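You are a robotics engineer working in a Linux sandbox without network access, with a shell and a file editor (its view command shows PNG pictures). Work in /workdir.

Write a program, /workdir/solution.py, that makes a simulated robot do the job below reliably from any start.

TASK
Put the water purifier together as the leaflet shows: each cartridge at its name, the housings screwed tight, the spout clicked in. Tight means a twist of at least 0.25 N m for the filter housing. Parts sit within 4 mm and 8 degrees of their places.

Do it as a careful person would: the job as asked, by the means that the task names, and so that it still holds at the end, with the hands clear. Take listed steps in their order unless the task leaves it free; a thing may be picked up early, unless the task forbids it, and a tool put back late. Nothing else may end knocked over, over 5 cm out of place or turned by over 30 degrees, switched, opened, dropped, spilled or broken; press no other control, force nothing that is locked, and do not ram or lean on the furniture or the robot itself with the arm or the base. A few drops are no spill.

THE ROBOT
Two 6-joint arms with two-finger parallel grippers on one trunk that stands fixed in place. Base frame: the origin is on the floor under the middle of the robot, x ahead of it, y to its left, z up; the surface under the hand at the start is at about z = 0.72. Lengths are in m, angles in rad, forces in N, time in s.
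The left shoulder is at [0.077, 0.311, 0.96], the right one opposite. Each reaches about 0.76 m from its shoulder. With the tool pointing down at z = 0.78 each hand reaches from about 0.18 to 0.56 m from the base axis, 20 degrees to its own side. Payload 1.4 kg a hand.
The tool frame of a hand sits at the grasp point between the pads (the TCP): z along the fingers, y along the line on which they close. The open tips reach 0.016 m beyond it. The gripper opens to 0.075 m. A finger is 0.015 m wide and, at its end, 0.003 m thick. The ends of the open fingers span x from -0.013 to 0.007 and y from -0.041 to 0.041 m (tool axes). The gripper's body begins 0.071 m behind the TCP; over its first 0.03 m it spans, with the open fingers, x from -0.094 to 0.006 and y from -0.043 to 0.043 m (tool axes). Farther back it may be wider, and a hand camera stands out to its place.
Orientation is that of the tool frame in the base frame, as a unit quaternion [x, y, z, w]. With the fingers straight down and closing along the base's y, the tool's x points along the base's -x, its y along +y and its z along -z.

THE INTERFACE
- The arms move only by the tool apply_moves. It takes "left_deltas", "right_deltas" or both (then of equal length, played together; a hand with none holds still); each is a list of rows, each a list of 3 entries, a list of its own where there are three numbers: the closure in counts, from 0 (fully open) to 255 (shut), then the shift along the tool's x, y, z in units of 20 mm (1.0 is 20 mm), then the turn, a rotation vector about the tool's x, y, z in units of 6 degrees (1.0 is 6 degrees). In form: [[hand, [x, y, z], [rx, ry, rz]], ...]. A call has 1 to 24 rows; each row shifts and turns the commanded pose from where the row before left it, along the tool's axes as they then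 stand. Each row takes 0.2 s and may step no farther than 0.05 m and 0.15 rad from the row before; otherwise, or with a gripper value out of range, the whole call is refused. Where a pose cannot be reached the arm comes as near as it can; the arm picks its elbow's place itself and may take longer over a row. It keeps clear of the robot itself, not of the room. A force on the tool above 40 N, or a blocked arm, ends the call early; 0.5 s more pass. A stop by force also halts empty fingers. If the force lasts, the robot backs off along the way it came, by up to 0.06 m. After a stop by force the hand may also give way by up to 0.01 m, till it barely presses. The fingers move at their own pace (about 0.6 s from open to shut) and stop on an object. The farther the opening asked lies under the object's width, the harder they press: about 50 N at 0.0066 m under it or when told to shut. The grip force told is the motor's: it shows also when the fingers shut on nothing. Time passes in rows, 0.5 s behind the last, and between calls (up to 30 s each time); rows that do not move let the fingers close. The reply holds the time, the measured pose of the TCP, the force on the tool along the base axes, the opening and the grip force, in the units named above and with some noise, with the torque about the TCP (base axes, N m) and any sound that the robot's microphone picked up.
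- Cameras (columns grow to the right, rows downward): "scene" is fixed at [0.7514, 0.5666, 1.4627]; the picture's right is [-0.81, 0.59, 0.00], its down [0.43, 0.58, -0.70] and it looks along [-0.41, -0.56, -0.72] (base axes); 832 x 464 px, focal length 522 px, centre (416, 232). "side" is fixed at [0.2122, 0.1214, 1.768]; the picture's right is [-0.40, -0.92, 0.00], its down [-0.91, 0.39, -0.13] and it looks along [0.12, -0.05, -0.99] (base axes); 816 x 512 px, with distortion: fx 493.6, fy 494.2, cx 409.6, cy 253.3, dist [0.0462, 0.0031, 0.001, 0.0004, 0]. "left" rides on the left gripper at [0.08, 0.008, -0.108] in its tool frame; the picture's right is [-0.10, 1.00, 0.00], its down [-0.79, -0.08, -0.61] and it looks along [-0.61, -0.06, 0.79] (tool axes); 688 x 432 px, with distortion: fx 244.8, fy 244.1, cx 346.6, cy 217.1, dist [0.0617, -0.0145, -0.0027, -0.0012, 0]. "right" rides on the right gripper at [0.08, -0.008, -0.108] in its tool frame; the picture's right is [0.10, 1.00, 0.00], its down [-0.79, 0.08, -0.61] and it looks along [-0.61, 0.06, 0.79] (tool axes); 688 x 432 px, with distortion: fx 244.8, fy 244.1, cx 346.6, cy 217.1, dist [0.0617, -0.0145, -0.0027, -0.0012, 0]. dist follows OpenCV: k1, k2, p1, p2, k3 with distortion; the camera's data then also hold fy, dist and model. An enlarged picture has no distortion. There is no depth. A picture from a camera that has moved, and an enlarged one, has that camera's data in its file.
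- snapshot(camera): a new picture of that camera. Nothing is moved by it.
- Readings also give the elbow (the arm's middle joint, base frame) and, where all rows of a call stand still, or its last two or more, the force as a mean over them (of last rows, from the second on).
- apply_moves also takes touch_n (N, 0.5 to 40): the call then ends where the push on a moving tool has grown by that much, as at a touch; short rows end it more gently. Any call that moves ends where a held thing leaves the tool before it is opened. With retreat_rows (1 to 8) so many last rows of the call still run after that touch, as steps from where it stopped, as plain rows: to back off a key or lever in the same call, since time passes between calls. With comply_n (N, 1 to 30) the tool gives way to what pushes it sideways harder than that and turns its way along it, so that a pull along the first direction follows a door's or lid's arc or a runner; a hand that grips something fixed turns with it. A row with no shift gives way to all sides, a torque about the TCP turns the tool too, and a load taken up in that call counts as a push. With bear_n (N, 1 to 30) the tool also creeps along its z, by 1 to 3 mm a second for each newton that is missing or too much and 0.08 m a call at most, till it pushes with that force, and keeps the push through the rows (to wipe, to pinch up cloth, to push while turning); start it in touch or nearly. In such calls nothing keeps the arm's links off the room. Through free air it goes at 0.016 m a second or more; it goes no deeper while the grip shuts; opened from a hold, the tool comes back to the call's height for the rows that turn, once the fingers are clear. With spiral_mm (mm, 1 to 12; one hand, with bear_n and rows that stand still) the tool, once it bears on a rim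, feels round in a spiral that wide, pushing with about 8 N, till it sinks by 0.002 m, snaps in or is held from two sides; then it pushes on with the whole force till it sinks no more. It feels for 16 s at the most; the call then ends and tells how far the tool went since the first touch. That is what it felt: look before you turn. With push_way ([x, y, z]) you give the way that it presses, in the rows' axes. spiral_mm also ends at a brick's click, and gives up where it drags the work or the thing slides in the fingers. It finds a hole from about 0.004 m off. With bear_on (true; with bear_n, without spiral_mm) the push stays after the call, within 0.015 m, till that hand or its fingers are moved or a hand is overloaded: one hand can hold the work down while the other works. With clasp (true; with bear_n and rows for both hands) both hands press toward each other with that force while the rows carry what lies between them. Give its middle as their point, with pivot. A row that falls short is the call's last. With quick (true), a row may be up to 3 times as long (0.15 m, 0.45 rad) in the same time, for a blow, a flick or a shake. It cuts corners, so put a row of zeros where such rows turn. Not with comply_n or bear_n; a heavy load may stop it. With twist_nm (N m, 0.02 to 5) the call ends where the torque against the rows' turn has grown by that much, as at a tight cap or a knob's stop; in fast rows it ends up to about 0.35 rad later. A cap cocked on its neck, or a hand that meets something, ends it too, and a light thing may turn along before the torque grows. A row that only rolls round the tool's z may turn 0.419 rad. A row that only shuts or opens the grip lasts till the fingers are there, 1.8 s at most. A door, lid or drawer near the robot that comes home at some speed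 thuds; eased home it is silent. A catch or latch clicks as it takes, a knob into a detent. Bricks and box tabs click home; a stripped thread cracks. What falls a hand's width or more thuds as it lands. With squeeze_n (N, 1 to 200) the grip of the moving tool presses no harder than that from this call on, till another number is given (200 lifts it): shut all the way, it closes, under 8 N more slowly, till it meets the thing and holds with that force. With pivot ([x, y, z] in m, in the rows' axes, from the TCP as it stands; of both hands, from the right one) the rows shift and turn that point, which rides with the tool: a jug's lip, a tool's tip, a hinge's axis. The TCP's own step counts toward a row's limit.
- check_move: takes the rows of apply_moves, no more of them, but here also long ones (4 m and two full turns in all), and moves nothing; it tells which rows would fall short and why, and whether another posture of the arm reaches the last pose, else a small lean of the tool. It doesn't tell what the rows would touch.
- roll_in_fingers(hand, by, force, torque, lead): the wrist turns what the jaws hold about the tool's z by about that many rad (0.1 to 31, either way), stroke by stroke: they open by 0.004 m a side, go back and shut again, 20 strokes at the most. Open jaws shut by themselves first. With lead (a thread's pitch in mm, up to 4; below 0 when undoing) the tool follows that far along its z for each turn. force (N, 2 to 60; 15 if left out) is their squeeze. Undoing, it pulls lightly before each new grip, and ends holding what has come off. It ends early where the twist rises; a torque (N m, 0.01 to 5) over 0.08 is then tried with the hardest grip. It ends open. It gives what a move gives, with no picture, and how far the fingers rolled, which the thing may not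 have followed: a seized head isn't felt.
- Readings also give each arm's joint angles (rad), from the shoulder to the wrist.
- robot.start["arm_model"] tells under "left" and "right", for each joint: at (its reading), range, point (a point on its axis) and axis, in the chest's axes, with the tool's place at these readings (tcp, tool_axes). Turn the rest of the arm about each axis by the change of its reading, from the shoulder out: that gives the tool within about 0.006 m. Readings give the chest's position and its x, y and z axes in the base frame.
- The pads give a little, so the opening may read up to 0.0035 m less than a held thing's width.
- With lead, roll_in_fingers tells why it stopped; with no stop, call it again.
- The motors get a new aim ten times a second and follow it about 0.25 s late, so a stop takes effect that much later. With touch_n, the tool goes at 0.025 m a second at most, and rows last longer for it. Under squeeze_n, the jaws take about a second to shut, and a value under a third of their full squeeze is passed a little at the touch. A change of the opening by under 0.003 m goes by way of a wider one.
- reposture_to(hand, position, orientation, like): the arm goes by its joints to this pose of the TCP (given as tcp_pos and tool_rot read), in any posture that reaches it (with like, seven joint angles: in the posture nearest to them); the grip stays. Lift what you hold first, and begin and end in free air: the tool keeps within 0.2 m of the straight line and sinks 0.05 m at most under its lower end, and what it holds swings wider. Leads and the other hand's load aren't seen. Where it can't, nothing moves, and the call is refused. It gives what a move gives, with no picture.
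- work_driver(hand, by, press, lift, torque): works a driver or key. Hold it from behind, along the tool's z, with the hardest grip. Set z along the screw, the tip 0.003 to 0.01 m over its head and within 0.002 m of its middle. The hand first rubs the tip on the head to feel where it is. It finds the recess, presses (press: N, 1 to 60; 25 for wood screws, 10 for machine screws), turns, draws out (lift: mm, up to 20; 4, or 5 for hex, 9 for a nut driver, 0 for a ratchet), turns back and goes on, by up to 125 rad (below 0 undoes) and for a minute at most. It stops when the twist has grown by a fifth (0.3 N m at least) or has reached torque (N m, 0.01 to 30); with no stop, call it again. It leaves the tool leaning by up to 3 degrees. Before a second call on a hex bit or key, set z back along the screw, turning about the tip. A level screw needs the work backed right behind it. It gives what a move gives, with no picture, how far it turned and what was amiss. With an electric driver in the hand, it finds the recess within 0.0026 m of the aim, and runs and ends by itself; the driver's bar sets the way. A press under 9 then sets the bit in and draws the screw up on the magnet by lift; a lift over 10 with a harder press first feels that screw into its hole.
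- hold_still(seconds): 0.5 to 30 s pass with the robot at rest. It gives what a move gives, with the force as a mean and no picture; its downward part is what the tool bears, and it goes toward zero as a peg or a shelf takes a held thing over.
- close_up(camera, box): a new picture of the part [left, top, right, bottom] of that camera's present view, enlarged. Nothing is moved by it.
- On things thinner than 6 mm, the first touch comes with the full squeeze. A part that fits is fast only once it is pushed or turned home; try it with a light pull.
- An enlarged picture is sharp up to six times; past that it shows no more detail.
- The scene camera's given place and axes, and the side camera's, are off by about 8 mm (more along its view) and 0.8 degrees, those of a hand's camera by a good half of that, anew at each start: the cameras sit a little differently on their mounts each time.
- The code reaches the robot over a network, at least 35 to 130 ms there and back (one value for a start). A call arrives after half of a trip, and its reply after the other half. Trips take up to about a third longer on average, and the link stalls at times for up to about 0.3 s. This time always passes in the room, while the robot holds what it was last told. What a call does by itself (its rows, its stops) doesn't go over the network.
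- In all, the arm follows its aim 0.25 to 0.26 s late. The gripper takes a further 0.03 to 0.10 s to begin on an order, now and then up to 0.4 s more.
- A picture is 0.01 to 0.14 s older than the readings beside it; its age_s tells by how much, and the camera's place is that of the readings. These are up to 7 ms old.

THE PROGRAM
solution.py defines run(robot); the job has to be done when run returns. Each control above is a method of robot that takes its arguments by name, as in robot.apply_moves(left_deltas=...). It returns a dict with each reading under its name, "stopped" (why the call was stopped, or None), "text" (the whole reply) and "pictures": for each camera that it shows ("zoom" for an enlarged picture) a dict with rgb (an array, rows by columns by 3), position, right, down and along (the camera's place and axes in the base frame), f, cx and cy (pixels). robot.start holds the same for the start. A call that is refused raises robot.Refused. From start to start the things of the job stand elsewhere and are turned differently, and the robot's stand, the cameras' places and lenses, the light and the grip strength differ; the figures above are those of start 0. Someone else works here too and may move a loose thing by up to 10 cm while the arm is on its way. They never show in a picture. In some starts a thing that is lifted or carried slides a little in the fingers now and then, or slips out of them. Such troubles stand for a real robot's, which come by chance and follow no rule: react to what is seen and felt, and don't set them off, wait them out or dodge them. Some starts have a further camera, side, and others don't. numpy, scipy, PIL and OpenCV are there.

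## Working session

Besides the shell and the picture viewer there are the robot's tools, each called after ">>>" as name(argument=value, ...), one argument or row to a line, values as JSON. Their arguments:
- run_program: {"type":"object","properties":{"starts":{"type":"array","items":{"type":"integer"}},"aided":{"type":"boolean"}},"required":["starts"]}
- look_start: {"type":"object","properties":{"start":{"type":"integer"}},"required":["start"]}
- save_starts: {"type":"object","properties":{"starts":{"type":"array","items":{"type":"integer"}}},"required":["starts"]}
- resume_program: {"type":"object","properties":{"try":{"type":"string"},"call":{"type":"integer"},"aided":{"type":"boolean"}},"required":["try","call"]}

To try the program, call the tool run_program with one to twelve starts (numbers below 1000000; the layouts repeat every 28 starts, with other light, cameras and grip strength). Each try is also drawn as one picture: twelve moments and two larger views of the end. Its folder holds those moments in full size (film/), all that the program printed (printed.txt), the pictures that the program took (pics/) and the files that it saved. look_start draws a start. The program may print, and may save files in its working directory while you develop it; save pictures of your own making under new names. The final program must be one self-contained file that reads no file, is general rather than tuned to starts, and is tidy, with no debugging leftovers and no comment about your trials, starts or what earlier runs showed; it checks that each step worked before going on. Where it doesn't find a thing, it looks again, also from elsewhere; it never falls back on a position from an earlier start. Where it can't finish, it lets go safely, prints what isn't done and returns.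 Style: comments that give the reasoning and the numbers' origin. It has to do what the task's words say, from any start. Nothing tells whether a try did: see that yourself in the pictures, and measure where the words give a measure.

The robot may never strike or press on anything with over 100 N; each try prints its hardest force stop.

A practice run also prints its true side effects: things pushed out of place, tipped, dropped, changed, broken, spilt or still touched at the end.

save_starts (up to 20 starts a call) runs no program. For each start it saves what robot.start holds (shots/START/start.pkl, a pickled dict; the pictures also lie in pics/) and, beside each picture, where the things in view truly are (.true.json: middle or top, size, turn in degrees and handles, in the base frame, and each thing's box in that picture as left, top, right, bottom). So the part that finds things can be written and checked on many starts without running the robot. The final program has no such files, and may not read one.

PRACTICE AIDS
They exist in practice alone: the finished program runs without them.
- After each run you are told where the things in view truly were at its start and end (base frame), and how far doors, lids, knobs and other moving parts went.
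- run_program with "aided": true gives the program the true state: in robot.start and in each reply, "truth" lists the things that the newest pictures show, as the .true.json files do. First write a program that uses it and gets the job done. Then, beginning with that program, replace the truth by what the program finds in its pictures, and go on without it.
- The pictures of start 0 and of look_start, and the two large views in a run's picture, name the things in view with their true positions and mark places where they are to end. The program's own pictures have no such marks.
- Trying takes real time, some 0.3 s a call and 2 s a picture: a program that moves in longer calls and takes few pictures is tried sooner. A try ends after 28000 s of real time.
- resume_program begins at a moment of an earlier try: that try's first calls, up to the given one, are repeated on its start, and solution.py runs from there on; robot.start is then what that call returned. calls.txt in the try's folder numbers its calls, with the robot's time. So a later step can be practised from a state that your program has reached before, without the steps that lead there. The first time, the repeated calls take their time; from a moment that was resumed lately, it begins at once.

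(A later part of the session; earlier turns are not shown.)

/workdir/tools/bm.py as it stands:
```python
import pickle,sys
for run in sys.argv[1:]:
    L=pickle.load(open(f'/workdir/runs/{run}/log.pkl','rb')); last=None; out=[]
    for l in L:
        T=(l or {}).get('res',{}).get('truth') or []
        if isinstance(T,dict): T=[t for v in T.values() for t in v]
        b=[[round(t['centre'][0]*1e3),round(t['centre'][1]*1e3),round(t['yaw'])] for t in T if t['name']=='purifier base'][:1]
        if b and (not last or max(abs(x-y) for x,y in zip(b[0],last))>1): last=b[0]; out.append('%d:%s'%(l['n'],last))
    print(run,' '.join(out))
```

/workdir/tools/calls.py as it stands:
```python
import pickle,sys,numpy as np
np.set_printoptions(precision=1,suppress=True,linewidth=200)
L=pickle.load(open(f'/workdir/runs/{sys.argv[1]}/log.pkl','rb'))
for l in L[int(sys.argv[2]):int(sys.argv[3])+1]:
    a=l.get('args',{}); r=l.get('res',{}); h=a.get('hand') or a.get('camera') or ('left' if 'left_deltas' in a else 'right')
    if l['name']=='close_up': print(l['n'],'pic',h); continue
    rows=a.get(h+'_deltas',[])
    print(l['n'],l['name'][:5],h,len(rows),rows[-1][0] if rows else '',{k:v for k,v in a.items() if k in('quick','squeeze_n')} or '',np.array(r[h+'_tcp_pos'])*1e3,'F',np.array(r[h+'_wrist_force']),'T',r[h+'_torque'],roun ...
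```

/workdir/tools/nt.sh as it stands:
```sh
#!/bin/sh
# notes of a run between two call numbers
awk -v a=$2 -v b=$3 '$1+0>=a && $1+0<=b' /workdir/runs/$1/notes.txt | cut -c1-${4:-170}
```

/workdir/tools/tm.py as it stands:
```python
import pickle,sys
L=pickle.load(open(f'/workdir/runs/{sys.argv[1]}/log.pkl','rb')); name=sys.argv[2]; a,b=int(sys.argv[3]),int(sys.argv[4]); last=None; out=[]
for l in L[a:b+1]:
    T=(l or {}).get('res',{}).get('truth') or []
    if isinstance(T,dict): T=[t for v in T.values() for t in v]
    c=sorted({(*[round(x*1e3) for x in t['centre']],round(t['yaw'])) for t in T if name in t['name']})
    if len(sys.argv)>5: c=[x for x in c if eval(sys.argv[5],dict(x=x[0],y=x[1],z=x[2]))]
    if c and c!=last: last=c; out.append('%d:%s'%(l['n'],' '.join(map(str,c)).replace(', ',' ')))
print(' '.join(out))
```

>>> run_program(
  starts=[38,41,31,34,30,56,57,60,61,91,67,68],
  aided=true,
)

```text
start 38: the program ran to its end; ended at 1622 s after 821 calls; force stops 0; side effects: none; picture: runs/032_start38/film.png
truly, at the start (base frame, m): purifier base middle [0.379, 0.083, 0.745], turned -34.0 degrees; seal ring middle [0.335, 0.306, 0.738], turned -90.0 degrees; sediment cartridge middle [0.451, 0.455, 0.778], turned -132.0 degrees; end plug middle [0.568, 0.381, 0.733], turned -98.0 degrees; seal ring middle [0.425, 0.306, 0.738], turned -90.0 degrees; carbon cartridge middle [0.513, 0.514, 0.77], turned 88.0 degrees; end plug middle [0.237, 0.25, 0.733], turned 53.0 degrees; seal ring middle [0.515, 0.306, 0.738], turned -90.0 degrees; mineral cartridge middle [0.221, 0.421, 0.737], turned 85.0 degrees; end plug middle [0.605, 0.319, 0.733], turned -3.0 degrees; filter housing middle [0.276, -0.076, 0.746], turned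 -179.0 degrees; filter housing middle [0.414, -0.292, 0.794], turned 18.0 degrees; filter housing middle [0.57, -0.13, 0.746], turned -5.0 degrees; purifier spout middle [0.273, -0.305, 0.834], turned -102.0 degrees; housing board middle [0.379, -0.275, 0.736], turned -101.0 degrees; post cap middle [0.305, 0.782, 0.737], turned -90.0 degrees
truly, at the end (base frame, m): purifier base middle [0.379, 0.084, 0.745], turned -34.0 degrees; seal ring middle [0.302, 0.144, 0.752], turned -117.0 degrees; sediment cartridge middle [0.302, 0.145, 0.8], turned 157.0 degrees; end plug middle [0.441, 0.052, 0.852], turned -138.0 degrees; seal ring middle [0.372, 0.098, 0.752], turned -128.0 degrees; carbon cartridge middle [0.372, 0.098, 0.8], turned 34.0 degrees; end plug middle [0.302, 0.145, 0.852], turned 92.0 degrees; seal ring middle [0.442, 0.051, 0.752], turned -129.0 degrees; mineral cartridge middle [0.441, 0.051, 0.8], turned 35.0 degrees; end plug middle [0.371, 0.097, 0.852], turned -43.0 degrees; filter housing middle [0.371, 0.098, 0.821], turned -25.0 degrees; filter housing middle [0.441, 0.051, 0.821], turned 90.0 degrees; filter housing middle [0.302, 0.145, 0.821], turned 128.0 degrees; purifier spout middle [0.273, -0.305, 0.834], turned -102.0 degrees; housing board middle [0.379, -0.275, 0.736], turned -101.0 degrees; cartridge board middle [0.425, 0.371, 0.731], turned -90.0 degrees
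Mishap: no hand can take the spout to its place.
Mishap: no hand can take the spout to its place.
Mishap: no hand can take the spout to its place.
Mishap: no hand can take the spout to its place.
Mishap: no hand can take the spout to its place.
Mishap: no hand can take the spout to its place.
Not done: click the spout in, arch to the front.
time 1622.1 calls 822 821 wall 2723 robot 2395 cpu 232

start 41: the program ran to its end; ended at 1752 s after 928 calls; force stops 0; side effects: none; picture: runs/032_start41/film.png
truly, at the start (base frame, m): purifier base middle [0.394, -0.017, 0.745], turned 93.0 degrees; seal ring middle [0.279, 0.197, 0.738], turned -88.0 degrees; sediment cartridge middle [0.333, 0.354, 0.778], turned 8.0 degrees; end plug middle [0.538, 0.235, 0.733], turned 153.0 degrees; seal ring middle [0.369, 0.2, 0.738], turned -88.0 degrees; carbon cartridge middle [0.456, 0.418, 0.77], turned 53.0 degrees; end plug middle [0.192, 0.008, 0.733], turned 159.0 degrees; seal ring middle [0.459, 0.204, 0.738], turned -88.0 degrees; mineral cartridge middle [0.232, 0.296, 0.778], turned -118.0 degrees; end plug middle [0.219, 0.098, 0.733], turned -70.0 degrees; filter housing middle [0.238, -0.227, 0.786], turned -12.0 degrees; filter housing middle [0.382, -0.39, 0.794], turned 157.0 degrees; filter housing middle [0.316, -0.222, 0.746], turned 22.0 degrees; purifier spout middle [0.27, -0.452, 0.834], turned -74.0 degrees; housing board middle [0.35, -0.377, 0.736], turned -74.0 degrees; cartridge board middle [0.366, 0.264, 0.731], turned -88.0 degrees
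truly, at the end (base frame, m): purifier base middle [0.393, -0.017, 0.745], turned 93.0 degrees; seal ring middle [0.39, -0.115, 0.752], turned -49.0 degrees; sediment cartridge middle [0.39, -0.115, 0.8], turned -106.0 degrees; end plug middle [0.386, -0.031, 0.852], turned 121.0 degrees; seal ring middle [0.383, 0.052, 0.752], turned -117.0 degrees; carbon cartridge middle [0.386, -0.031, 0.8], turned 16.0 degrees; end plug middle [0.382, 0.053, 0.852], turned 169.0 degrees; seal ring middle [0.386, -0.031, 0.752], turned -115.0 degrees; mineral cartridge middle [0.382, 0.053, 0.8], turned -128.0 degrees; end plug middle [0.391, -0.115, 0.852], turned 146.0 degrees; filter housing middle [0.382, 0.053, 0.821], turned -54.0 degrees; filter housing middle [0.386, -0.031, 0.821], turned -162.0 degrees; filter housing middle [0.39, -0.115, 0.821], turned -2.0 degrees; purifier spout middle [0.382, 0.105, 0.853], turned 92.0 degrees; housing board middle [0.35, -0.377, 0.736], turned -74.0 degrees; side rail middle [0.39, 0.561, 0.742], turned 0.0 degrees
Mishap: the end plug is not where it was.
Mishap: the end plug is not where it was.
The purifier is put together.
time 1751.7 calls 929 928 wall 2831 robot 2507 cpu 217

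start 31: the program ran to its end; ended at 1484 s after 808 calls; force stops 0; side effects: none; picture: runs/032_start31/film.png
truly, at the start (base frame, m): purifier base middle [0.469, 0.001, 0.745], turned 171.0 degrees; seal ring middle [0.38, 0.242, 0.738], turned -91.0 degrees; sediment cartridge middle [0.472, 0.366, 0.778], turned -91.0 degrees; end plug middle [0.323, 0.126, 0.733], turned -11.0 degrees; seal ring middle [0.47, 0.24, 0.738], turned -91.0 degrees; carbon cartridge middle [0.55, 0.399, 0.778], turned -26.0 degrees; end plug middle [0.58, 0.154, 0.733], turned 16.0 degrees; seal ring middle [0.56, 0.239, 0.738], turned -91.0 degrees; mineral cartridge middle [0.448, 0.46, 0.77], turned 74.0 degrees; end plug middle [0.319, 0.284, 0.733], turned 157.0 degrees; filter housing middle [0.41, -0.155, 0.786], turned 44.0 degrees; filter housing middle [0.52, -0.356, 0.794], turned 72.0 degrees; filter housing middle [0.593, -0.129, 0.747], turned -61.0 degrees; purifier spout middle [0.36, -0.351, 0.834], turned -103.0 degrees; tea packet middle [0.48, -0.59, 0.731], turned -82.0 degrees; cartridge board middle [0.471, 0.304, 0.731], turned -91.0 degrees
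truly, at the end (base frame, m): purifier base middle [0.469, 0.001, 0.745], turned 171.0 degrees; seal ring middle [0.482, -0.01, 0.752], turned -118.0 degrees; sediment cartridge middle [0.564, -0.022, 0.8], turned -144.0 degrees; end plug middle [0.481, -0.01, 0.852], turned -46.0 degrees; seal ring middle [0.565, -0.022, 0.752], turned -115.0 degrees; carbon cartridge middle [0.481, -0.01, 0.8], turned -56.0 degrees; end plug middle [0.564, -0.022, 0.852], turned -3.0 degrees; seal ring middle [0.4, 0.003, 0.752], turned -124.0 degrees; mineral cartridge middle [0.398, 0.003, 0.8], turned 30.0 degrees; end plug middle [0.398, 0.004, 0.852], turned 136.0 degrees; filter housing middle [0.565, -0.022, 0.821], turned 35.0 degrees; filter housing middle [0.482, -0.009, 0.821], turned 126.0 degrees; filter housing middle [0.399, 0.004, 0.821], turned -78.0 degrees; purifier spout middle [0.347, 0.013, 0.853], turned 172.0 degrees; housing board middle [0.467, -0.324, 0.736], turned -103.0 degrees; cartridge board middle [0.471, 0.304, 0.731], turned -91.0 degrees
The purifier is put together.
time 1484.4 calls 809 808 wall 2514 robot 2274 cpu 148

start 34: the program ran to its end; ended at 1517 s after 848 calls; force stops 0; side effects: none; picture: runs/032_start34/film.png
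truly, at the start (base frame, m): purifier base middle [0.467, 0.068, 0.745], turned -90.0 degrees; seal ring middle [0.377, 0.275, 0.738], turned -89.0 degrees; sediment cartridge middle [0.452, 0.495, 0.77], turned 42.0 degrees; end plug middle [0.247, 0.293, 0.733], turned 101.0 degrees; seal ring middle [0.467, 0.277, 0.738], turned -89.0 degrees; carbon cartridge middle [0.548, 0.506, 0.77], turned 141.0 degrees; end plug middle [0.579, 0.157, 0.733], turned -110.0 degrees; seal ring middle [0.557, 0.279, 0.738], turned -89.0 degrees; mineral cartridge middle [0.269, 0.425, 0.77], turned -68.0 degrees; end plug middle [0.304, 0.516, 0.733], turned -122.0 degrees; filter housing middle [0.244, -0.18, 0.786], turned 117.0 degrees; filter housing middle [0.338, -0.118, 0.786], turned 17.0 degrees; filter housing middle [0.463, -0.28, 0.794], turned 176.0 degrees; purifier spout middle [0.381, -0.333, 0.834], turned -88.0 degrees; cartridge board middle [0.466, 0.341, 0.731], turned -89.0 degrees; housing board middle [0.477, -0.281, 0.736], turned -88.0 degrees
truly, at the end (base frame, m): purifier base middle [0.466, 0.067, 0.745], turned -91.0 degrees; seal ring middle [0.475, 0.081, 0.752], turned -113.0 degrees; sediment cartridge middle [0.476, 0.165, 0.8], turned 4.0 degrees; end plug middle [0.476, 0.165, 0.852], turned 158.0 degrees; seal ring middle [0.473, -0.003, 0.752], turned -125.0 degrees; carbon cartridge middle [0.474, 0.081, 0.8], turned 59.0 degrees; end plug middle [0.474, 0.081, 0.852], turned -91.0 degrees; seal ring middle [0.476, 0.165, 0.752], turned -105.0 degrees; mineral cartridge middle [0.473, -0.003, 0.8], turned -178.0 degrees; end plug middle [0.472, -0.003, 0.852], turned 162.0 degrees; filter housing middle [0.475, 0.081, 0.821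], turned 169.0 degrees; filter housing middle [0.473, -0.003, 0.821], turned 45.0 degrees; filter housing middle [0.476, 0.165, 0.821], turned -144.0 degrees; purifier spout middle [0.47, -0.055, 0.853], turned -91.0 degrees; tea packet middle [0.43, -0.54, 0.731], turned -82.0 degrees; cartridge board middle [0.466, 0.341, 0.731], turned -89.0 degrees
The purifier is put together.
time 1517.0 calls 849 848 wall 2541 robot 2309 cpu 142

start 30: the program ran to its end; ended at 1480 s after 778 calls; force stops 0; side effects: none; picture: runs/032_start30/film.png
truly, at the start (base frame, m): purifier base middle [0.397, 0.007, 0.745], turned 171.0 degrees; seal ring middle [0.416, 0.167, 0.738], turned -87.0 degrees; sediment cartridge middle [0.431, 0.314, 0.778], turned 100.0 degrees; end plug middle [0.616, 0.066, 0.733], turned -156.0 degrees; seal ring middle [0.506, 0.172, 0.738], turned -87.0 degrees; carbon cartridge middle [0.53, 0.41, 0.737], turned 89.0 degrees; end plug middle [0.585, -0.037, 0.733], turned 176.0 degrees; seal ring middle [0.596, 0.177, 0.738], turned -87.0 degrees; mineral cartridge middle [0.316, 0.308, 0.77], turned -180.0 degrees; end plug middle [0.357, 0.25, 0.733], turned -67.0 degrees; filter housing middle [0.353, -0.241, 0.786], turned -175.0 degrees; filter housing middle [0.456, -0.163, 0.786], turned 38.0 degrees; filter housing middle [0.612, -0.398, 0.794], turned 23.0 degrees; purifier spout middle [0.387, -0.46, 0.834], turned -106.0 degrees; cartridge board middle [0.503, 0.236, 0.731], turned -87.0 degrees; housing board middle [0.495, -0.439, 0.736], turned -106.0 degrees
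truly, at the end (base frame, m): purifier base middle [0.398, 0.006, 0.745], turned 171.0 degrees; seal ring middle [0.493, -0.018, 0.752], turned -107.0 degrees; sediment cartridge middle [0.493, -0.017, 0.8], turned 86.0 degrees; end plug middle [0.327, 0.01, 0.852], turned -179.0 degrees; seal ring middle [0.41, -0.004, 0.752], turned -110.0 degrees; carbon cartridge middle [0.41, -0.004, 0.8], turned -43.0 degrees; end plug middle [0.409, -0.004, 0.852], turned -166.0 degrees; seal ring middle [0.327, 0.009, 0.752], turned -143.0 degrees; mineral cartridge middle [0.327, 0.01, 0.8], turned 86.0 degrees; end plug middle [0.493, -0.017, 0.852], turned -106.0 degrees; filter housing middle [0.327, 0.009, 0.821], turned 176.0 degrees; filter housing middle [0.41, -0.004, 0.821], turned 57.0 degrees; filter housing middle [0.493, -0.017, 0.821], turned 37.0 degrees; purifier spout middle [0.276, 0.019, 0.853], turned 170.0 degrees; housing board middle [0.494, -0.439, 0.736], turned -106.0 degrees; side rail middle [0.49, 0.511, 0.742], turned 0.0 degrees
Mishap: stopped in row 1 (left hand): the held thing left the tool; the commanded pose is now the measured one.
The purifier is put together.
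time 1480.2 calls 779 778 wall 2463 robot 2244 cpu 131

start 56: the program ran to its end; ended at 1436 s after 798 calls; force stops 0; side effects: none; picture: runs/032_start56/film.png
truly, at the start (base frame, m): purifier base middle [0.357, -0.06, 0.745], turned 26.0 degrees; seal ring middle [0.363, 0.251, 0.738], turned -95.0 degrees; sediment cartridge middle [0.405, 0.445, 0.77], turned -48.0 degrees; end plug middle [0.236, 0.099, 0.733], turned -8.0 degrees; seal ring middle [0.453, 0.243, 0.738], turned -95.0 degrees; carbon cartridge middle [0.482, 0.387, 0.778], turned -22.0 degrees; end plug middle [0.568, 0.024, 0.733], turned -44.0 degrees; seal ring middle [0.542, 0.235, 0.738], turned -95.0 degrees; mineral cartridge middle [0.265, 0.344, 0.77], turned -43.0 degrees; end plug middle [0.477, 0.115, 0.733], turned -111.0 degrees; filter housing middle [0.33, -0.253, 0.794], turned -94.0 degrees; filter housing middle [0.435, -0.271, 0.794], turned -74.0 degrees; filter housing middle [0.592, -0.192, 0.786], turned -177.0 degrees; purifier spout middle [0.315, -0.342, 0.834], turned -94.0 degrees; side rail middle [0.44, 0.611, 0.742], turned 0.0 degrees; side rail middle [0.44, 0.665, 0.742], turned 0.0 degrees
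truly, at the end (base frame, m): purifier base middle [0.356, -0.06, 0.745], turned 26.0 degrees; seal ring middle [0.265, -0.096, 0.752], turned -169.0 degrees; sediment cartridge middle [0.265, -0.096, 0.8], turned 164.0 degrees; end plug middle [0.264, -0.096, 0.852], turned -6.0 degrees; seal ring middle [0.416, -0.022, 0.752], turned -151.0 degrees; carbon cartridge middle [0.34, -0.059, 0.8], turned -68.0 degrees; end plug middle [0.34, -0.059, 0.852], turned -78.0 degrees; seal ring middle [0.34, -0.059, 0.752], turned -140.0 degrees; mineral cartridge middle [0.416, -0.021, 0.8], turned -161.0 degrees; end plug middle [0.416, -0.022, 0.852], turned -129.0 degrees; filter housing middle [0.34, -0.059, 0.821], turned -91.0 degrees; filter housing middle [0.416, -0.022, 0.821], turned 3.0 degrees; filter housing middle [0.265, -0.096, 0.821], turned -160.0 degrees; purifier spout middle [0.463, 0.0, 0.853], turned 26.0 degrees; housing board middle [0.417, -0.299, 0.736], turned -94.0 degrees; cartridge board middle [0.458, 0.307, 0.731], turned -95.0 degrees
The purifier is put together.
time 1436.0 calls 799 798 wall 2542 robot 2326 cpu 129

start 57: the program ran to its end; ended at 1811 s after 935 calls; force stops 1, the hardest at 40 N; side effects: none; picture: runs/032_start57/film.png
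truly, at the start (base frame, m): purifier base middle [0.313, -0.122, 0.745], turned 1.0 degrees; seal ring middle [0.282, 0.12, 0.738], turned -94.0 degrees; sediment cartridge middle [0.398, 0.22, 0.778], turned -99.0 degrees; end plug middle [0.257, -0.016, 0.733], turned 59.0 degrees; seal ring middle [0.372, 0.113, 0.738], turned -94.0 degrees; carbon cartridge middle [0.505, 0.259, 0.778], turned 142.0 degrees; end plug middle [0.535, -0.03, 0.733], turned -144.0 degrees; seal ring middle [0.462, 0.107, 0.738], turned -94.0 degrees; mineral cartridge middle [0.316, 0.35, 0.737], turned -1.0 degrees; end plug middle [0.466, 0.028, 0.733], turned -45.0 degrees; filter housing middle [0.401, -0.262, 0.786], turned 102.0 degrees; filter housing middle [0.45, -0.362, 0.794], turned -76.0 degrees; filter housing middle [0.68, -0.405, 0.746], turned 102.0 degrees; purifier spout middle [0.36, -0.492, 0.834], turned -82.0 degrees; side rail middle [0.39, 0.511, 0.742], turned 0.0 degrees; side rail middle [0.39, 0.565, 0.742], turned 0.0 degrees
truly, at the end (base frame, m): purifier base middle [0.313, -0.122, 0.745], turned 1.0 degrees; seal ring middle [0.215, -0.116, 0.752], turned 147.0 degrees; sediment cartridge middle [0.215, -0.116, 0.8], turned 119.0 degrees; end plug middle [0.299, -0.114, 0.852], turned 47.0 degrees; seal ring middle [0.383, -0.113, 0.752], turned -115.0 degrees; carbon cartridge middle [0.299, -0.114, 0.8], turned 74.0 degrees; end plug middle [0.215, -0.116, 0.852], turned -150.0 degrees; seal ring middle [0.299, -0.114, 0.752], turned -52.0 degrees; mineral cartridge middle [0.383, -0.113, 0.8], turned -125.0 degrees; end plug middle [0.383, -0.113, 0.852], turned -48.0 degrees; filter housing middle [0.299, -0.114, 0.821], turned 109.0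 degrees; filter housing middle [0.383, -0.113, 0.821], turned -29.0 degrees; filter housing middle [0.215, -0.116, 0.821], turned 103.0 degrees; purifier spout middle [0.433, -0.113, 0.853], turned -3.0 degrees; side rail middle [0.39, 0.511, 0.742], turned 0.0 degrees; housing board middle [0.45, -0.429, 0.736], turned -82.0 degrees
Mishap: the base is not where it was.
Mishap: stopped in row 1 (left hand): the force on the tool passed its limit at 40 N (the readings are from after the stop); the commanded pose is now the measured one.
Mishap: the seal ring is not where it was.
Mishap: the base is not where it was.
The purifier is put together.
time 1811.5 calls 936 935 wall 2973 robot 2647 cpu 235

start 60: the program ran to its end; ended at 1523 s after 795 calls; force stops 0; side effects: wf spout on the floor; picture: runs/032_start60/film.png
truly, at the start (base frame, m): purifier base middle [0.45, -0.127, 0.745], turned -91.0 degrees; seal ring middle [0.343, 0.083, 0.738], turned -91.0 degrees; sediment cartridge middle [0.428, 0.186, 0.778], turned -70.0 degrees; end plug middle [0.354, 0.293, 0.733], turned -92.0 degrees; seal ring middle [0.433, 0.082, 0.738], turned -91.0 degrees; carbon cartridge middle [0.499, 0.302, 0.77], turned -178.0 degrees; end plug middle [0.57, -0.051, 0.733], turned 9.0 degrees; seal ring middle [0.523, 0.081, 0.738], turned -91.0 degrees; mineral cartridge middle [0.278, 0.261, 0.77], turned -99.0 degrees; end plug middle [0.538, 0.263, 0.733], turned -176.0 degrees; filter housing middle [0.278, -0.313, 0.786], turned -33.0 degrees; filter housing middle [0.344, -0.315, 0.747], turned -165.0 degrees; filter housing middle [0.582, -0.223, 0.786], turned -41.0 degrees; purifier spout middle [0.284, -0.545, 0.834], turned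 -78.0 degrees; corner post middle [0.305, 0.645, 0.793], turned -90.0 degrees; post cap middle [0.305, 0.582, 0.737], turned -90.0 degrees
truly, at the end (base frame, m): purifier base middle [0.452, -0.113, 0.745], turned -89.0 degrees; seal ring middle [0.458, -0.015, 0.752], turned -112.0 degrees; sediment cartridge middle [0.457, -0.015, 0.8], turned -97.0 degrees; end plug middle [0.457, -0.016, 0.852], turned -127.0 degrees; seal ring middle [0.46, -0.098, 0.752], turned -91.0 degrees; carbon cartridge middle [0.46, -0.099, 0.8], turned 137.0 degrees; end plug middle [0.459, -0.1, 0.852], turned -34.0 degrees; seal ring middle [0.462, -0.183, 0.752], turned -130.0 degrees; mineral cartridge middle [0.461, -0.183, 0.8], turned -180.0 degrees; end plug middle [0.461, -0.184, 0.852], turned 53.0 degrees; filter housing middle [0.46, -0.099, 0.821], turned 86.0 degrees; filter housing middle [0.462, -0.183, 0.821], turned 75.0 degrees; filter housing middle [0.458, -0.015, 0.821], turned -22.0 degrees; purifier spout middle [0.14, -0.623, 0.007], turned 164.0 degrees; side rail middle [0.44, 0.461, 0.742], turned 0.0 degrees; side rail middle [0.44, 0.515, 0.742], turned 0.0 degrees
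Mishap: stopped in row 8 (right hand): the arm was blocked; the commanded pose is now the measured one.
Mishap: the base is not where it was.
Mishap: stopped in row 9 (right hand): the arm was blocked; the commanded pose is now the measured one.
Mishap: stopped in row 9 (right hand): the arm was blocked; the commanded pose is now the measured one.
Mishap: stopped in row 9 (right hand): the arm was blocked; the commanded pose is now the measured one.
Mishap: stopped in row 9 (right hand): the arm was blocked; the commanded pose is now the measured one.
Not done: click the spout in, arch to the front.
time 1522.7 calls 796 795 wall 2790 robot 2561 cpu 145

start 61: the program ran to its end; ended at 1406 s after 762 calls; force stops 0; side effects: none; picture: runs/032_start61/film.png
truly, at the start (base frame, m): purifier base middle [0.414, 0.045, 0.745], turned 143.0 degrees; seal ring middle [0.385, 0.256, 0.738], turned -90.0 degrees; sediment cartridge middle [0.513, 0.471, 0.77], turned -132.0 degrees; end plug middle [0.294, 0.228, 0.733], turned 30.0 degrees; seal ring middle [0.475, 0.256, 0.738], turned -90.0 degrees; carbon cartridge middle [0.649, 0.392, 0.77], turned 80.0 degrees; end plug middle [0.319, 0.379, 0.733], turned -89.0 degrees; seal ring middle [0.565, 0.256, 0.738], turned -90.0 degrees; mineral cartridge middle [0.382, 0.448, 0.77], turned 28.0 degrees; end plug middle [0.599, 0.097, 0.733], turned 68.0 degrees; filter housing middle [0.358, -0.156, 0.786], turned 76.0 degrees; filter housing middle [0.449, -0.321, 0.794], turned 160.0 degrees; filter housing middle [0.559, -0.155, 0.786], turned 36.0 degrees; purifier spout middle [0.364, -0.351, 0.834], turned -106.0 degrees; cartridge board middle [0.475, 0.32, 0.731], turned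 -90.0 degrees; housing board middle [0.472, -0.329, 0.736], turned -106.0 degrees
truly, at the end (base frame, m): purifier base middle [0.414, 0.045, 0.745], turned 143.0 degrees; seal ring middle [0.421, 0.03, 0.752], turned -110.0 degrees; sediment cartridge middle [0.487, -0.021, 0.8], turned 145.0 degrees; end plug middle [0.354, 0.08, 0.852], turned 50.0 degrees; seal ring middle [0.488, -0.021, 0.752], turned -128.0 degrees; carbon cartridge middle [0.42, 0.03, 0.8], turned 26.0 degrees; end plug middle [0.42, 0.03, 0.852], turned -164.0 degrees; seal ring middle [0.354, 0.08, 0.752], turned -117.0 degrees; mineral cartridge middle [0.354, 0.08, 0.8], turned -45.0 degrees; end plug middle [0.488, -0.021, 0.852], turned 50.0 degrees; filter housing middle [0.42, 0.03, 0.821], turned 79.0 degrees; filter housing middle [0.353, 0.081, 0.821], turned -137.0 degrees; filter housing middle [0.487, -0.021, 0.821], turned 45.0 degrees; purifier spout middle [0.313, 0.114, 0.853], turned 144.0 degrees; housing board middle [0.472, -0.329, 0.736], turned -106.0 degrees; cartridge board middle [0.475, 0.32, 0.731], turned -90.0 degrees
The purifier is put together.
time 1405.8 calls 763 762 wall 2420 robot 2196 cpu 133

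start 91: the program ran to its end; ended at 1405 s after 726 calls; force stops 0; side effects: none; picture: runs/032_start91/film.png
truly, at the start (base frame, m): purifier base middle [0.405, -0.059, 0.745], turned -94.0 degrees; seal ring middle [0.287, 0.155, 0.738], turned -90.0 degrees; sediment cartridge middle [0.345, 0.377, 0.77], turned -95.0 degrees; end plug middle [0.251, -0.056, 0.733], turned -115.0 degrees; seal ring middle [0.375, 0.156, 0.738], turned -90.0 degrees; carbon cartridge middle [0.502, 0.309, 0.778], turned 40.0 degrees; end plug middle [0.208, 0.014, 0.732], turned 129.0 degrees; seal ring middle [0.465, 0.156, 0.738], turned -90.0 degrees; mineral cartridge middle [0.221, 0.074, 0.738], turned 82.0 degrees; end plug middle [0.383, 0.254, 0.741], turned 70.0 degrees; filter housing middle [0.269, -0.331, 0.794], turned -134.0 degrees; filter housing middle [0.392, -0.302, 0.794], turned 141.0 degrees; filter housing middle [0.5, -0.373, 0.794], turned 89.0 degrees; purifier spout middle [0.297, -0.448, 0.834], turned -84.0 degrees; side rail middle [0.39, 0.511, 0.742], turned 0.0 degrees; side rail middle [0.39, 0.565, 0.742], turned 0.0 degrees
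truly, at the end (base frame, m): purifier base middle [0.405, -0.059, 0.745], turned -94.0 degrees; seal ring middle [0.409, -0.129, 0.752], turned -127.0 degrees; sediment cartridge middle [0.419, 0.038, 0.8], turned -165.0 degrees; end plug middle [0.413, -0.045, 0.852], turned -153.0 degrees; seal ring middle [0.419, 0.038, 0.752], turned -107.0 degrees; carbon cartridge middle [0.413, -0.045, 0.8], turned -35.0 degrees; end plug middle [0.408, -0.13, 0.852], turned 113.0 degrees; seal ring middle [0.414, -0.046, 0.752], turned -116.0 degrees; mineral cartridge middle [0.408, -0.13, 0.8], turned 138.0 degrees; end plug middle [0.419, 0.038, 0.852], turned 49.0 degrees; filter housing middle [0.409, -0.129, 0.821], turned -14.0 degrees; filter housing middle [0.414, -0.045, 0.821], turned -151.0 degrees; filter housing middle [0.419, 0.038, 0.821], turned 124.0 degrees; purifier spout middle [0.403, -0.183, 0.853], turned -89.0 degrees; housing board middle [0.389, -0.387, 0.736], turned -84.0 degrees; side rail middle [0.39, 0.511, 0.742], turned 0.0 degrees
Mishap: the housing has slipped in the fingers.
The purifier is put together.
time 1405.4 calls 727 726 wall 2341 robot 2124 cpu 128

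start 67: the program ran to its end; ended at 1570 s after 852 calls; force stops 0; side effects: none; picture: runs/032_start67/film.png
truly, at the start (base frame, m): purifier base middle [0.417, -0.14, 0.745], turned -103.0 degrees; seal ring middle [0.273, 0.086, 0.738], turned -87.0 degrees; sediment cartridge middle [0.54, 0.324, 0.77], turned 155.0 degrees; end plug middle [0.266, -0.121, 0.733], turned -67.0 degrees; seal ring middle [0.363, 0.091, 0.738], turned -87.0 degrees; carbon cartridge middle [0.59, 0.189, 0.77], turned 169.0 degrees; end plug middle [0.199, -0.031, 0.733], turned -62.0 degrees; seal ring middle [0.453, 0.095, 0.738], turned -87.0 degrees; mineral cartridge middle [0.31, 0.3, 0.77], turned -85.0 degrees; end plug middle [0.211, 0.112, 0.733], turned -1.0 degrees; filter housing middle [0.216, -0.289, 0.786], turned -97.0 degrees; filter housing middle [0.371, -0.383, 0.794], turned -26.0 degrees; filter housing middle [0.396, -0.477, 0.794], turned 39.0 degrees; purifier spout middle [0.273, -0.496, 0.834], turned -92.0 degrees; side rail middle [0.39, 0.461, 0.742], turned 0.0 degrees; side rail middle [0.39, 0.515, 0.742], turned 0.0 degrees
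truly, at the end (base frame, m): purifier base middle [0.414, -0.138, 0.745], turned -104.0 degrees; seal ring middle [0.426, -0.126, 0.752], turned -152.0 degrees; sediment cartridge middle [0.445, -0.045, 0.8], turned 110.0 degrees; end plug middle [0.446, -0.046, 0.852], turned -98.0 degrees; seal ring middle [0.446, -0.045, 0.752], turned -104.0 degrees; carbon cartridge middle [0.425, -0.127, 0.8], turned 86.0 degrees; end plug middle [0.406, -0.208, 0.852], turned -44.0 degrees; seal ring middle [0.405, -0.208, 0.752], turned -93.0 degrees; mineral cartridge middle [0.406, -0.208, 0.8], turned -89.0 degrees; end plug middle [0.425, -0.126, 0.852], turned 57.0 degrees; filter housing middle [0.405, -0.208, 0.821], turned 36.0 degrees; filter housing middle [0.426, -0.127, 0.821], turned 44.0 degrees; filter housing middle [0.446, -0.045, 0.821], turned 120.0 degrees; purifier spout middle [0.391, -0.258, 0.853], turned -104.0 degrees; housing board middle [0.373, -0.449, 0.736], turned -92.0 degrees; side rail middle [0.39, 0.461, 0.742], turned 0.0 degrees
Mishap: the housing is not to be seen.
The purifier is put together.
time 1570.3 calls 853 852 wall 2663 robot 2435 cpu 157

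start 68: the program ran to its end; ended at 1661 s after 887 calls; force stops 0; side effects: none; picture: runs/032_start68/film.png
truly, at the start (base frame, m): purifier base middle [0.52, -0.122, 0.745], turned -98.0 degrees; seal ring middle [0.357, 0.12, 0.738], turned -93.0 degrees; sediment cartridge middle [0.531, 0.352, 0.738], turned -91.0 degrees; end plug middle [0.377, -0.011, 0.733], turned -83.0 degrees; seal ring middle [0.447, 0.115, 0.738], turned -93.0 degrees; carbon cartridge middle [0.569, 0.26, 0.778], turned -102.0 degrees; end plug middle [0.634, 0.152, 0.733], turned -119.0 degrees; seal ring middle [0.536, 0.11, 0.738], turned -93.0 degrees; mineral cartridge middle [0.332, 0.35, 0.77], turned -170.0 degrees; end plug middle [0.394, 0.295, 0.733], turned 10.0 degrees; filter housing middle [0.364, -0.209, 0.746], turned 173.0 degrees; filter housing middle [0.407, -0.436, 0.794], turned 169.0 degrees; filter housing middle [0.654, -0.439, 0.747], turned 65.0 degrees; purifier spout middle [0.315, -0.434, 0.834], turned -114.0 degrees; cartridge board middle [0.45, 0.179, 0.731], turned -93.0 degrees; housing board middle [0.425, -0.428, 0.736], turned -114.0 degrees
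truly, at the end (base frame, m): purifier base middle [0.52, -0.122, 0.745], turned -98.0 degrees; seal ring middle [0.542, -0.026, 0.752], turned -120.0 degrees; sediment cartridge middle [0.541, -0.026, 0.8], turned -14.0 degrees; end plug middle [0.542, -0.026, 0.852], turned -94.0 degrees; seal ring middle [0.53, -0.109, 0.752], turned -112.0 degrees; carbon cartridge middle [0.53, -0.109, 0.8], turned -129.0 degrees; end plug middle [0.518, -0.192, 0.852], turned -175.0 degrees; seal ring middle [0.518, -0.192, 0.752], turned -134.0 degrees; mineral cartridge middle [0.518, -0.192, 0.8], turned 72.0 degrees; end plug middle [0.53, -0.109, 0.852], turned -27.0 degrees; filter housing middle [0.53, -0.109, 0.821], turned 169.0 degrees; filter housing middle [0.542, -0.026, 0.821], turned -60.0 degrees; filter housing middle [0.518, -0.192, 0.821], turned 47.0 degrees; purifier spout middle [0.509, -0.244, 0.853], turned -96.0 degrees; housing board middle [0.425, -0.428, 0.736], turned -114.0 degrees; side rail middle [0.49, 0.511, 0.742], turned 0.0 degrees
The purifier is put together.
time 1661.4 calls 888 887 wall 2791 robot 2511 cpu 194
```

```bash
cd /workdir; export OMP_NUM_THREADS=1; cp -r src src_bak_032; grep -n "=====\|TROUBLE\|SOUND" runs/032_start60/notes.txt | cut -c1-150 | tail -22; grep -h "HOOK" -A14 runs/032_start*/notes.txt | grep "HOOK\|SITS\|TROUBLE" | cut -c1-120
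```

```text
415:231 ===== fit the end plug at neck 1 348.7
453:271 ===== fit the end plug at neck 2 407
495:307 ===== fit the end plug at neck 3 459.8
574:386 ===== fit the housing at neck 1 566.2
651:447 ===== tighten the housing at neck 1 676.6
707:514 ===== fit the housing at neck 2 859.4
755:549 ===== tighten the housing at neck 2 933
814:618 ===== fit the housing at neck 3 1114
867:664 ===== tighten the housing at neck 3 1210
921:734 ===== click the spout in, arch to the front 1390
937:749 TROUBLE stopped in row 8 (right hand): the arm was blocked; the commanded pose is now the measured one
939:749 ===== click the spout in, arch to the front 1419
950:770 TROUBLE the base is not where it was
952:770 ===== click the spout in, arch to the front 1462
960:781 TROUBLE stopped in row 9 (right hand): the arm was blocked; the commanded pose is now the measured one
962:781 ===== click the spout in, arch to the front 1485
966:784 TROUBLE stopped in row 9 (right hand): the arm was blocked; the commanded pose is now the measured one
968:784 ===== click the spout in, arch to the front 1493
972:787 TROUBLE stopped in row 9 (right hand): the arm was blocked; the commanded pose is now the measured one
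974:787 ===== click the spout in, arch to the front 1501
978:790 TROUBLE stopped in row 9 (right hand): the arm was blocked; the commanded pose is now the measured one
982:794 SOUND (heard: thud)
380 HOOK 2.49
362 HOOK 1.752
346 HOOK 2.525
357 SITS housing [-1.7  1.3  0.8] [-0.7  2.5] -0.1539
379 HOOK 4.961
535 HOOK 1.649
349 HOOK 1.223
561 HOOK 5.5
407 HOOK 0.49
342 HOOK 5.525
400 HOOK 1.358
417 HOOK 2.737
385 HOOK 3.094
```

```bash
cd /workdir; export OMP_NUM_THREADS=1; grep -n "=====\|TROUBLE\|SOUND" runs/032_start57/notes.txt | cut -c1-150 | head -14; echo; grep -n "=====\|TROUBLE\|SOUND\|examine purifier\|examine spout" runs/032_start38/notes.txt | cut -c1-200 | grep -i "spout\|TROUBLE"
```

```text
1:0 ===== find the parts 0
170:22 ===== fit the seal ring at neck 3 63.4
201:49 ===== fit the seal ring at neck 2 100.9
291:128 ===== fit the seal ring at neck 1 211.2
310:164 TROUBLE the base is not where it was
312:164 ===== fit the seal ring at neck 1 265.4
323:187 TROUBLE stopped in row 1 (left hand): the force on the tool passed its limit at 40 N (the readings are from after the stop); the commanded pos
325:187 ===== fit the seal ring at neck 1 306.6
482:214 TROUBLE the seal ring is not where it was
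484:214 ===== fit the seal ring at neck 1 376.9
678:269 ===== fit the mineral cartridge at neck 3 475.8
718:322 ===== fit the carbon cartridge at neck 2 569.5
749:362 ===== fit the sediment cartridge at neck 1 623.9
764:380 TROUBLE the base is not where it was

203:32 examine spout ((0.7989 4 1 -105)) 4 [ 0.288 -0.319  0.853] [ 0.    -0.023  1.   ]
211:35 examine spout ((0.8049 5 1 -105)) 5 [ 0.288 -0.319  0.853] [ 0.    -0.023  1.   ]
929:736 ===== click the spout in, arch to the front 1419
930:736 TROUBLE no hand can take the spout to its place
932:736 ===== click the spout in, arch to the front 1419
933:736 TROUBLE no hand can take the spout to its place
935:736 ===== click the spout in, arch to the front 1419
964:755 examine spout ((0.8035 3 1 -105)) 3 [ 0.284 -0.319  0.853] [ 0.    -0.023  1.   ]
970:757 examine spout ((0.7887 4 1 -105)) 4 [ 0.284 -0.319  0.853] [ 0.    -0.023  1.   ]
971:757 TROUBLE no hand can take the spout to its place
973:757 ===== click the spout in, arch to the front 1471
1002:776 examine spout ((0.7757 4 1 -105)) 4 [ 0.288 -0.315  0.853] [ 0.    -0.023  1.   ]
1009:778 examine spout ((0.7915 5 1 -105)) 5 [ 0.288 -0.315  0.853] [ 0.    -0.023  1.   ]
1010:778 TROUBLE no hand can take the spout to its place
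1012:778 ===== click the spout in, arch to the front 1515
1041:797 examine spout ((0.7906 5 1 -105)) 5 [ 0.284 -0.319  0.853] [ 0.    -0.023  1.   ]
1048:799 examine spout ((0.7812 5 1 -105)) 5 [ 0.284 -0.319  0.853] [ 0.    -0.023  1.   ]
1049:799 TROUBLE no hand can take the spout to its place
1051:799 ===== click the spout in, arch to the front 1560
1080:818 examine spout ((0.8041 3 1 -105)) 3 [ 0.284 -0.319  0.853] [ 0.    -0.023  1.   ]
1086:820 examine spout ((0.7927 4 1 -105)) 4 [ 0.284 -0.319  0.853] [ 0.    -0.023  1.   ]
1087:820 TROUBLE no hand can take the spout to its place
```

```bash
cd /workdir; export OMP_NUM_THREADS=1; sh tools/nt.sh 032_start60 734 796 190 | grep -v "surprise"; python3 tools/calls.py 032_start60 734 795 | cut -c1-140; python3 tools/tm.py 032_start60 spout 730 796; python3 tools/bm.py 032_start60
```

```text
734 observe base (0.96 151)
734 observe housing (0.77 282)
734 examine housing ((0.7661 1 0 -92)) 1 [ 0.442 -0.199  0.821] [-0. -0.  1.]
734 SITS housing [ 0.2 -0.1 -1.1] [-0.171  0.151] 0.2017
734 wall 2429 robot 2219
734 ===== click the spout in, arch to the front 1390
734 PLAN spout 1.111 right 25 True [ 0.465 -0.251  0.752] 0 1 0
734 travel right 1 2 1 [ 0.255 -0.549  0.949]
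739 observe spout (0.62 188)
739 examine spout ((0.616 1 2 117)) 1 [ 0.293 -0.542  0.853] [-0.015 -0.024  1.   ]
739 observe spout (0.81 251)
739 examine spout ((0.8145 1 2 -78)) 1 [ 0.292 -0.54   0.853] [-0.025 -0.013  1.   ]
739 observe spout (0.8 248)
741 settle [-0.2   -0.485 -0.911] -> [-0.2   -0.485 -0.911] [0.066 0.096 0.134] 0
742 gripped spout 0.0077 52.1
743 travel right 1 1 1 [ 0.461 -0.251  0.942]
746 observe base (0.98 47)
746 travel right 1 1 1 [ 0.461 -0.251  0.942]
747 STOPPED apply_moves stopped in row 8 (right hand): the arm was blocked; the commanded pose is now the measured one
749 TROUBLE stopped in row 8 (right hand): the arm was blocked; the commanded pose is now the measured one
749 wall 2484 robot 2271
749 ===== click the spout in, arch to the front 1419
749 PLAN spout 1.811 right 25 True [ 0.465 -0.245  0.752] 0 1 0
749 travel right 1 1 1 [ 0.462 -0.245  0.941]
752 observe base (0.98 49)
752 travel right 1 1 1 [ 0.462 -0.245  0.941]
755 held spout (0.75 198 1.5 [ 4.8 -4.4 -5.8 -0.3 -2.8  0.2])
768 settle [ -27.6 -128.8   17.7] -> [ -24.6 -122.8   16.1] [-19.9   3.1  -4. ] 12
769 held spout (0.8 203 4.4 [ 18.6   3.3 -21.6  -3.8  -3.5   1.5])
769 observe base None
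770 observe base None
770 TROUBLE the base is not where it was
770 wall 2629 robot 2414
770 ===== click the spout in, arch to the front 1462
770 PLAN spout 2.812 right 25 True [ 0.465 -0.245  0.752] 0 1 0
770 travel right 1 1 1 [ 0.462 -0.245  0.941]
773 observe base (0.96 47)
773 travel right 1 1 1 [ 0.462 -0.245  0.941]
776 held spout (0.8 209 2.4 [ -7.6 -33.6   8.1  -1.8   2.8   1.4])
779 STOPPED apply_moves stopped in row 9 (right hand): the arm was blocked; the commanded pose is now the measured one
781 TROUBLE stopped in row 9 (right hand): the arm was blocked; the commanded pose is now the measured one
781 wall 2704 robot 2485
781 ===== click the spout in, arch to the front 1485
781 PLAN spout 3.766 right 25 True [ 0.469 -0.235  0.752] 0 1 0
781 travel right 1 1 1 [ 0.466 -0.235  0.941]
782 STOPPED apply_moves stopped in row 9 (right hand): the arm was blocked; the commanded pose is now the measured one
784 TROUBLE stopped in row 9 (right hand): the arm was blocked; the commanded pose is now the measured one
784 wall 2729 robot 2507
784 ===== click the spout in, arch to the front 1493
784 PLAN spout 4.766 right 25 True [ 0.469 -0.235  0.752] 0 1 0
784 travel right 1 1 1 [ 0.466 -0.235  0.941]
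785 STOPPED apply_moves stopped in row 9 (right hand): the arm was blocked; the commanded pose is now the measured one
787 TROUBLE stopped in row 9 (right hand): the arm was blocked; the commanded pose is now the measured one
787 wall 2753 robot 2527
787 ===== click the spout in, arch to the front 1501
787 PLAN spout 5.766 right 25 True [ 0.469 -0.235  0.752] 0 1 0
787 travel right 1 1 1 [ 0.466 -0.235  0.941]
788 STOPPED apply_moves stopped in row 9 (right hand): the arm was blocked; the commanded pose is now the measured one
790 TROUBLE stopped in row 9 (right hand): the arm was blocked; the commanded pose is now the measured one
790 wall 2777 robot 2548
790 travel right 1 1 2 [ 0.285 -0.542  0.922]
792 PUSH spout 0.001 [-0.815  0.944 -0.701] [ 0.5 -0.3  1.7]
794 SOUND (heard: thud)
794 travel right 1 1 1 [ 0.3 -0.4  1. ]
795 wall 2790 robot 2561
734 pic right
735 apply right 16 37  [ 264.  -565.3  954.5] F [ 3.4 -3.6  1.2] T [0.02, 0.12, -0.06] 63.7  
736 apply right 2 173 {'squeeze_n': 200} [ 264.  -565.7  954.9] F [ 2.1 -4.1  1.2] T [0.03, 0.09, -0.06] 23.6  
737 apply right 5 173  [ 265.9 -565.9  955.1] F [-2.4  3.6 -1.7] T [-0.02, -0.13, 0.04] 23.6  
738 repos right 0   [ 265.8 -566.1  955.4] F [-0.8 -0.2 -0.1] T [0.0, 0.0, 0.02] 23.6  
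739 pic right
740 apply right 12 173  [ 297.6 -556.6  901. ] F [-1.4  0.2  2.2] T [0.05, -0.03, 0.02] 23.6  
741 apply right 6 173  [ 302.2 -555.2  887.9] F [-1.2 -0.5  2.4] T [-0.04, 0.11, 0.01] 23.6  
742 apply right 2 255 {'squeeze_n': 50} [ 302.2 -555.   887.8] F [-0.8  0.3  3.8] T [0.0, 0.18, -0.03] 7.7  
743 apply right 10 255  [ 300.  -553.7  930.8] F [-1.1  0.  -6.9] T [-0.16, 0.09, -0.02] 7.7  
744 apply right 14 255  [ 466.5 -322.9  951.9] F [-7.  -9.7 -1.4] T [-1.63, 0.1, 0.17] 8.9  
745 repos right 0   [ 465.7 -330.8  953.5] F [-1.4 -0.9 -3.6] T [-0.4, -0.16, 0.09] 7.8  
746 pic right
747 apply right 8 255  [ 465.2 -330.1  955.7] F [ 1.3 -1.9 -4. ] T [-0.42, -0.17, 0.02] 7.9  stopped in row 8 (right hand): the arm was bloc
748 repos left 0   [ 304.8  411.6 1013.1] F [-0.6 -0.6 -1. ] T [0.0, 0.02, -0.04] 25.9  
749 repos right 0   [ 464.4 -332.8  955.6] F [ 0.3 -1.  -3.5] T [-0.27, -0.13, 0.0] 7.8  
750 apply right 8 255  [ 466.8 -319.3  953.4] F [ -7.9 -10.2  -1.3] T [-1.74, 0.14, 0.02] 8.5  
751 repos right 0   [ 465.5 -327.4  955.2] F [-0.5 -1.2 -0.8] T [-0.31, -0.07, 0.0] 7.7  
752 pic right
753 apply right 8 255  [ 464.6 -318.9  953.1] F [ 4.8 -9.9  1.9] T [-1.76, 0.11, 0.0] 8.9  
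754 repos right 0   [ 463.6 -326.6  953.3] F [-0.7 -1.5 -2.7] T [-0.31, -0.1, 0.03] 7.6  
755 pic right
756 apply right 22 255  [ 464.3 -320.   935.4] F [ -1.  -11.9   4.7] T [-1.78, -0.01, 0.15] 8.6  
757 apply right 9 255  [ 464.7 -319.9  934.9] F [ -7.9 -11.2   0.9] T [-1.69, 0.07, 0.01] 8.6  
758 apply right 9 255  [ 466.6 -314.3  935.8] F [ -5.2 -12.    0.7] T [-1.92, -0.18, 0.27] 8.4  
759 apply right 10 255  [ 466.6 -314.2  934. ] F [  0.4 -10.7   5.1] T [-1.78, 0.17, 0.01] 8.2  
760 apply right 9 255  [ 466.9 -313.8  934.7] F [ -6.5 -12.2   1.4] T [-1.77, 0.17, -0.07] 8.2  
761 apply right 10 255  [ 466.8 -313.5  935.1] F [ -5.2 -10.9   2. ] T [-1.77, 0.17, -0.12] 8.2  
762 apply right 10 255  [ 466.7 -313.3  935.2] F [-3.3 -9.8  2. ] T [-1.79, 0.21, -0.03] 8.2  
763 apply right 10 255  [ 466.7 -312.9  935.4] F [-5.  -9.9  1.6] T [-1.77, 0.21, -0.06] 8.2  
764 apply right 10 255  [ 466.7 -312.7  935.4] F [ -5.8 -11.4   2.1] T [-1.74, 0.26, -0.1] 8.3  
765 apply right 10 255  [ 466.3 -313.3  933.7] F [ -2.3 -10.3   5.2] T [-1.78, 0.21, -0.06] 8.2  
766 apply right 9 255  [ 466.3 -313.1  933.9] F [ -1.4 -10.7   3.9] T [-1.73, 0.24, -0.04] 8.2  
767 apply right 10 255  [ 466.3 -313.   933.7] F [ -2.  -11.7   4. ] T [-1.77, 0.26, -0.06] 8.2  
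768 apply right 10 255  [ 466.2 -313.   933.6] F [ -3.5 -10.2   2.6] T [-1.73, 0.25, -0.09] 8.2  
769 pic right
770 pic right
771 apply right 9 255  [ 469.1 -310.2  948. ] F [-1.3 -7.9 -4.2] T [-1.8, -0.04, -0.22] 8.3  
772 repos right 0   [ 467.2 -317.8  947.6] F [-0.5 -2.4 -1.4] T [-0.31, 0.01, 0.01] 8.1  
773 pic right
774 apply right 8 255  [ 468.4 -310.8  951.9] F [-0.6 -7.9 -2.7] T [-1.66, 0.12, -0.18] 8.3  
775 repos right 0   [ 465.9 -318.3  951.4] F [ 0.1 -2.1 -2.1] T [-0.32, 0.01, -0.02] 7.8  
776 pic right
777 apply right 22 255  [ 469.8 -310.7  936. ] F [ -1.  -10.1   4. ] T [-1.74, 0.02, 0.11] 8.5  
778 apply right 8 255  [ 471.1 -310.5  935.9] F [ -7.8 -10.3   0.1] T [-1.7, 0.11, -0.05] 8.5  
779 apply right 9 255  [ 468.9 -313.7  939.7] F [ 0.9 -1.6 -2.2] T [-0.26, -0.11, 0.06] 7.9  stopped in row 9 (right hand): the arm was bloc
780 repos left 0   [ 305.1  411.7 1013.3] F [-0.3  0.2  0. ] T [-0.04, -0.02, 0.02] 25.9  
781 repos right 0   [ 468.5 -317.4  940.1] F [-0.4 -0.5 -2.1] T [-0.16, -0.12, 0.03] 7.7  
782 apply right 9 255  [ 468.3 -312.6  948.3] F [-1.1 -1.3 -3.4] T [-0.29, -0.06, 0.02] 7.7  stopped in row 9 (right hand): the arm was bloc
783 repos left 0   [ 305.1  411.6 1013.3] F [-0.2 -0.6  0.2] T [0.01, 0.0, 0.02] 25.9  
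784 repos right 0   [ 467.8 -316.   948.6] F [ 1.  -1.2 -2.4] T [-0.13, -0.08, 0.01] 7.7  
785 apply right 9 255  [ 467.7 -312.8  951.2] F [-0.2 -1.9 -2.9] T [-0.27, -0.07, -0.01] 7.8  stopped in row 9 (right hand): the arm was blo
786 repos left 0   [ 305.2  411.6 1013.3] F [-0.4 -0.2 -0.6] T [0.01, -0.02, 0.0] 25.9  
787 repos right 0   [ 467.5 -316.   951.5] F [-0.8 -1.2 -2.1] T [-0.17, -0.07, -0.01] 7.7  
788 apply right 9 255  [ 468.  -312.8  952.5] F [-0.4 -2.7 -2.5] T [-0.28, -0.05, 0.01] 8.0  stopped in row 9 (right hand): the arm was bloc
789 repos left 0   [ 305.2  411.6 1013.3] F [0.4 0.  0.7] T [0.01, 0.01, 0.01] 25.9  
790 repos right 0   [ 467.9 -315.8  952.8] F [-0.4 -0.1 -2.7] T [-0.12, -0.08, -0.02] 7.7  
791 apply right 14 255  [ 296.1 -558.1  927.4] F [0.1 0.1 1.9] T [0.06, 0.11, -0.06] 7.7  
792 apply right 17 255  [ 299.9 -554.7  887. ] F [ 0.5 -0.3  1.7] T [0.03, 0.11, 0.06] 7.7  
793 apply right 2 190 {'squeeze_n': 200} [ 300.4 -555.3  886.5] F [-0.6 -1.2  1.8] T [0.0, 0.1, 0.01] 18.8  
794 apply right 10 190  [ 270.3 -567.4  960.4] F [ 0.7  0.1 -2.7] T [-0.07, 0.02, -0.08] 18.8 thud 
795 apply right 11 190  [ 322.6 -421.8 1016.3] F [ 0.4 -1.2 -2.7] T [-0.04, -0.08, 0.06] 18.8  
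730:(284 -545 834 -78) 742:(285 -546 834 -80) 743:(280 -544 876 -80) 744:(438 -348 906 -91) 745:(438 -350 907 -92) 747:(438 -349 908 -93) 749:(437 -349 908 -93) 750:(439 -344 907 -94) 751:(438 -346 908 -94) 752:(438 -347 908 -94) 753:(437 -343 905 -96) 754:(437 -345 905 -97) 756:(437 -343 889 -101) 757:(437 -343 888 -102) 758:(439 -339 888 -101) 759:(440 -338 886 -102) 760:(440 -338 887 -102) 761:(440 -337 887 -102) 765:(440 -337 886 -102) 771:(443 -333 897 -97) 772:(443 -336 898 -97) 773:(443 -336 898 -98) 774:(443 -334 901 -97) 775:(442 -336 902 -98) 777:(444 -333 889 -101) 778:(445 -333 888 -102) 779:(444 -332 891 -101) 780:(444 -333 891 -101) 782:(444 -332 899 -97) 783:(444 -332 899 -98) 784:(444 -333 899 -98) 785:(444 -332 901 -97) 786:(444 -332 901 -98) 787:(444 -333 901 -98) 788:(444 -331 902 -98) 789:(444 -332 902 -98) 791:(280 -547 873 -80) 792:(283 -545 832 -79) 793:(178 -585 702 -77) 794:(140 -623 7 164)
032_start60 0:[450, -127, -91] 744:[450, -125, -90] 758:[451, -122, -90] 759:[451, -120, -90] 771:[452, -115, -89] 782:[452, -113, -89]
```

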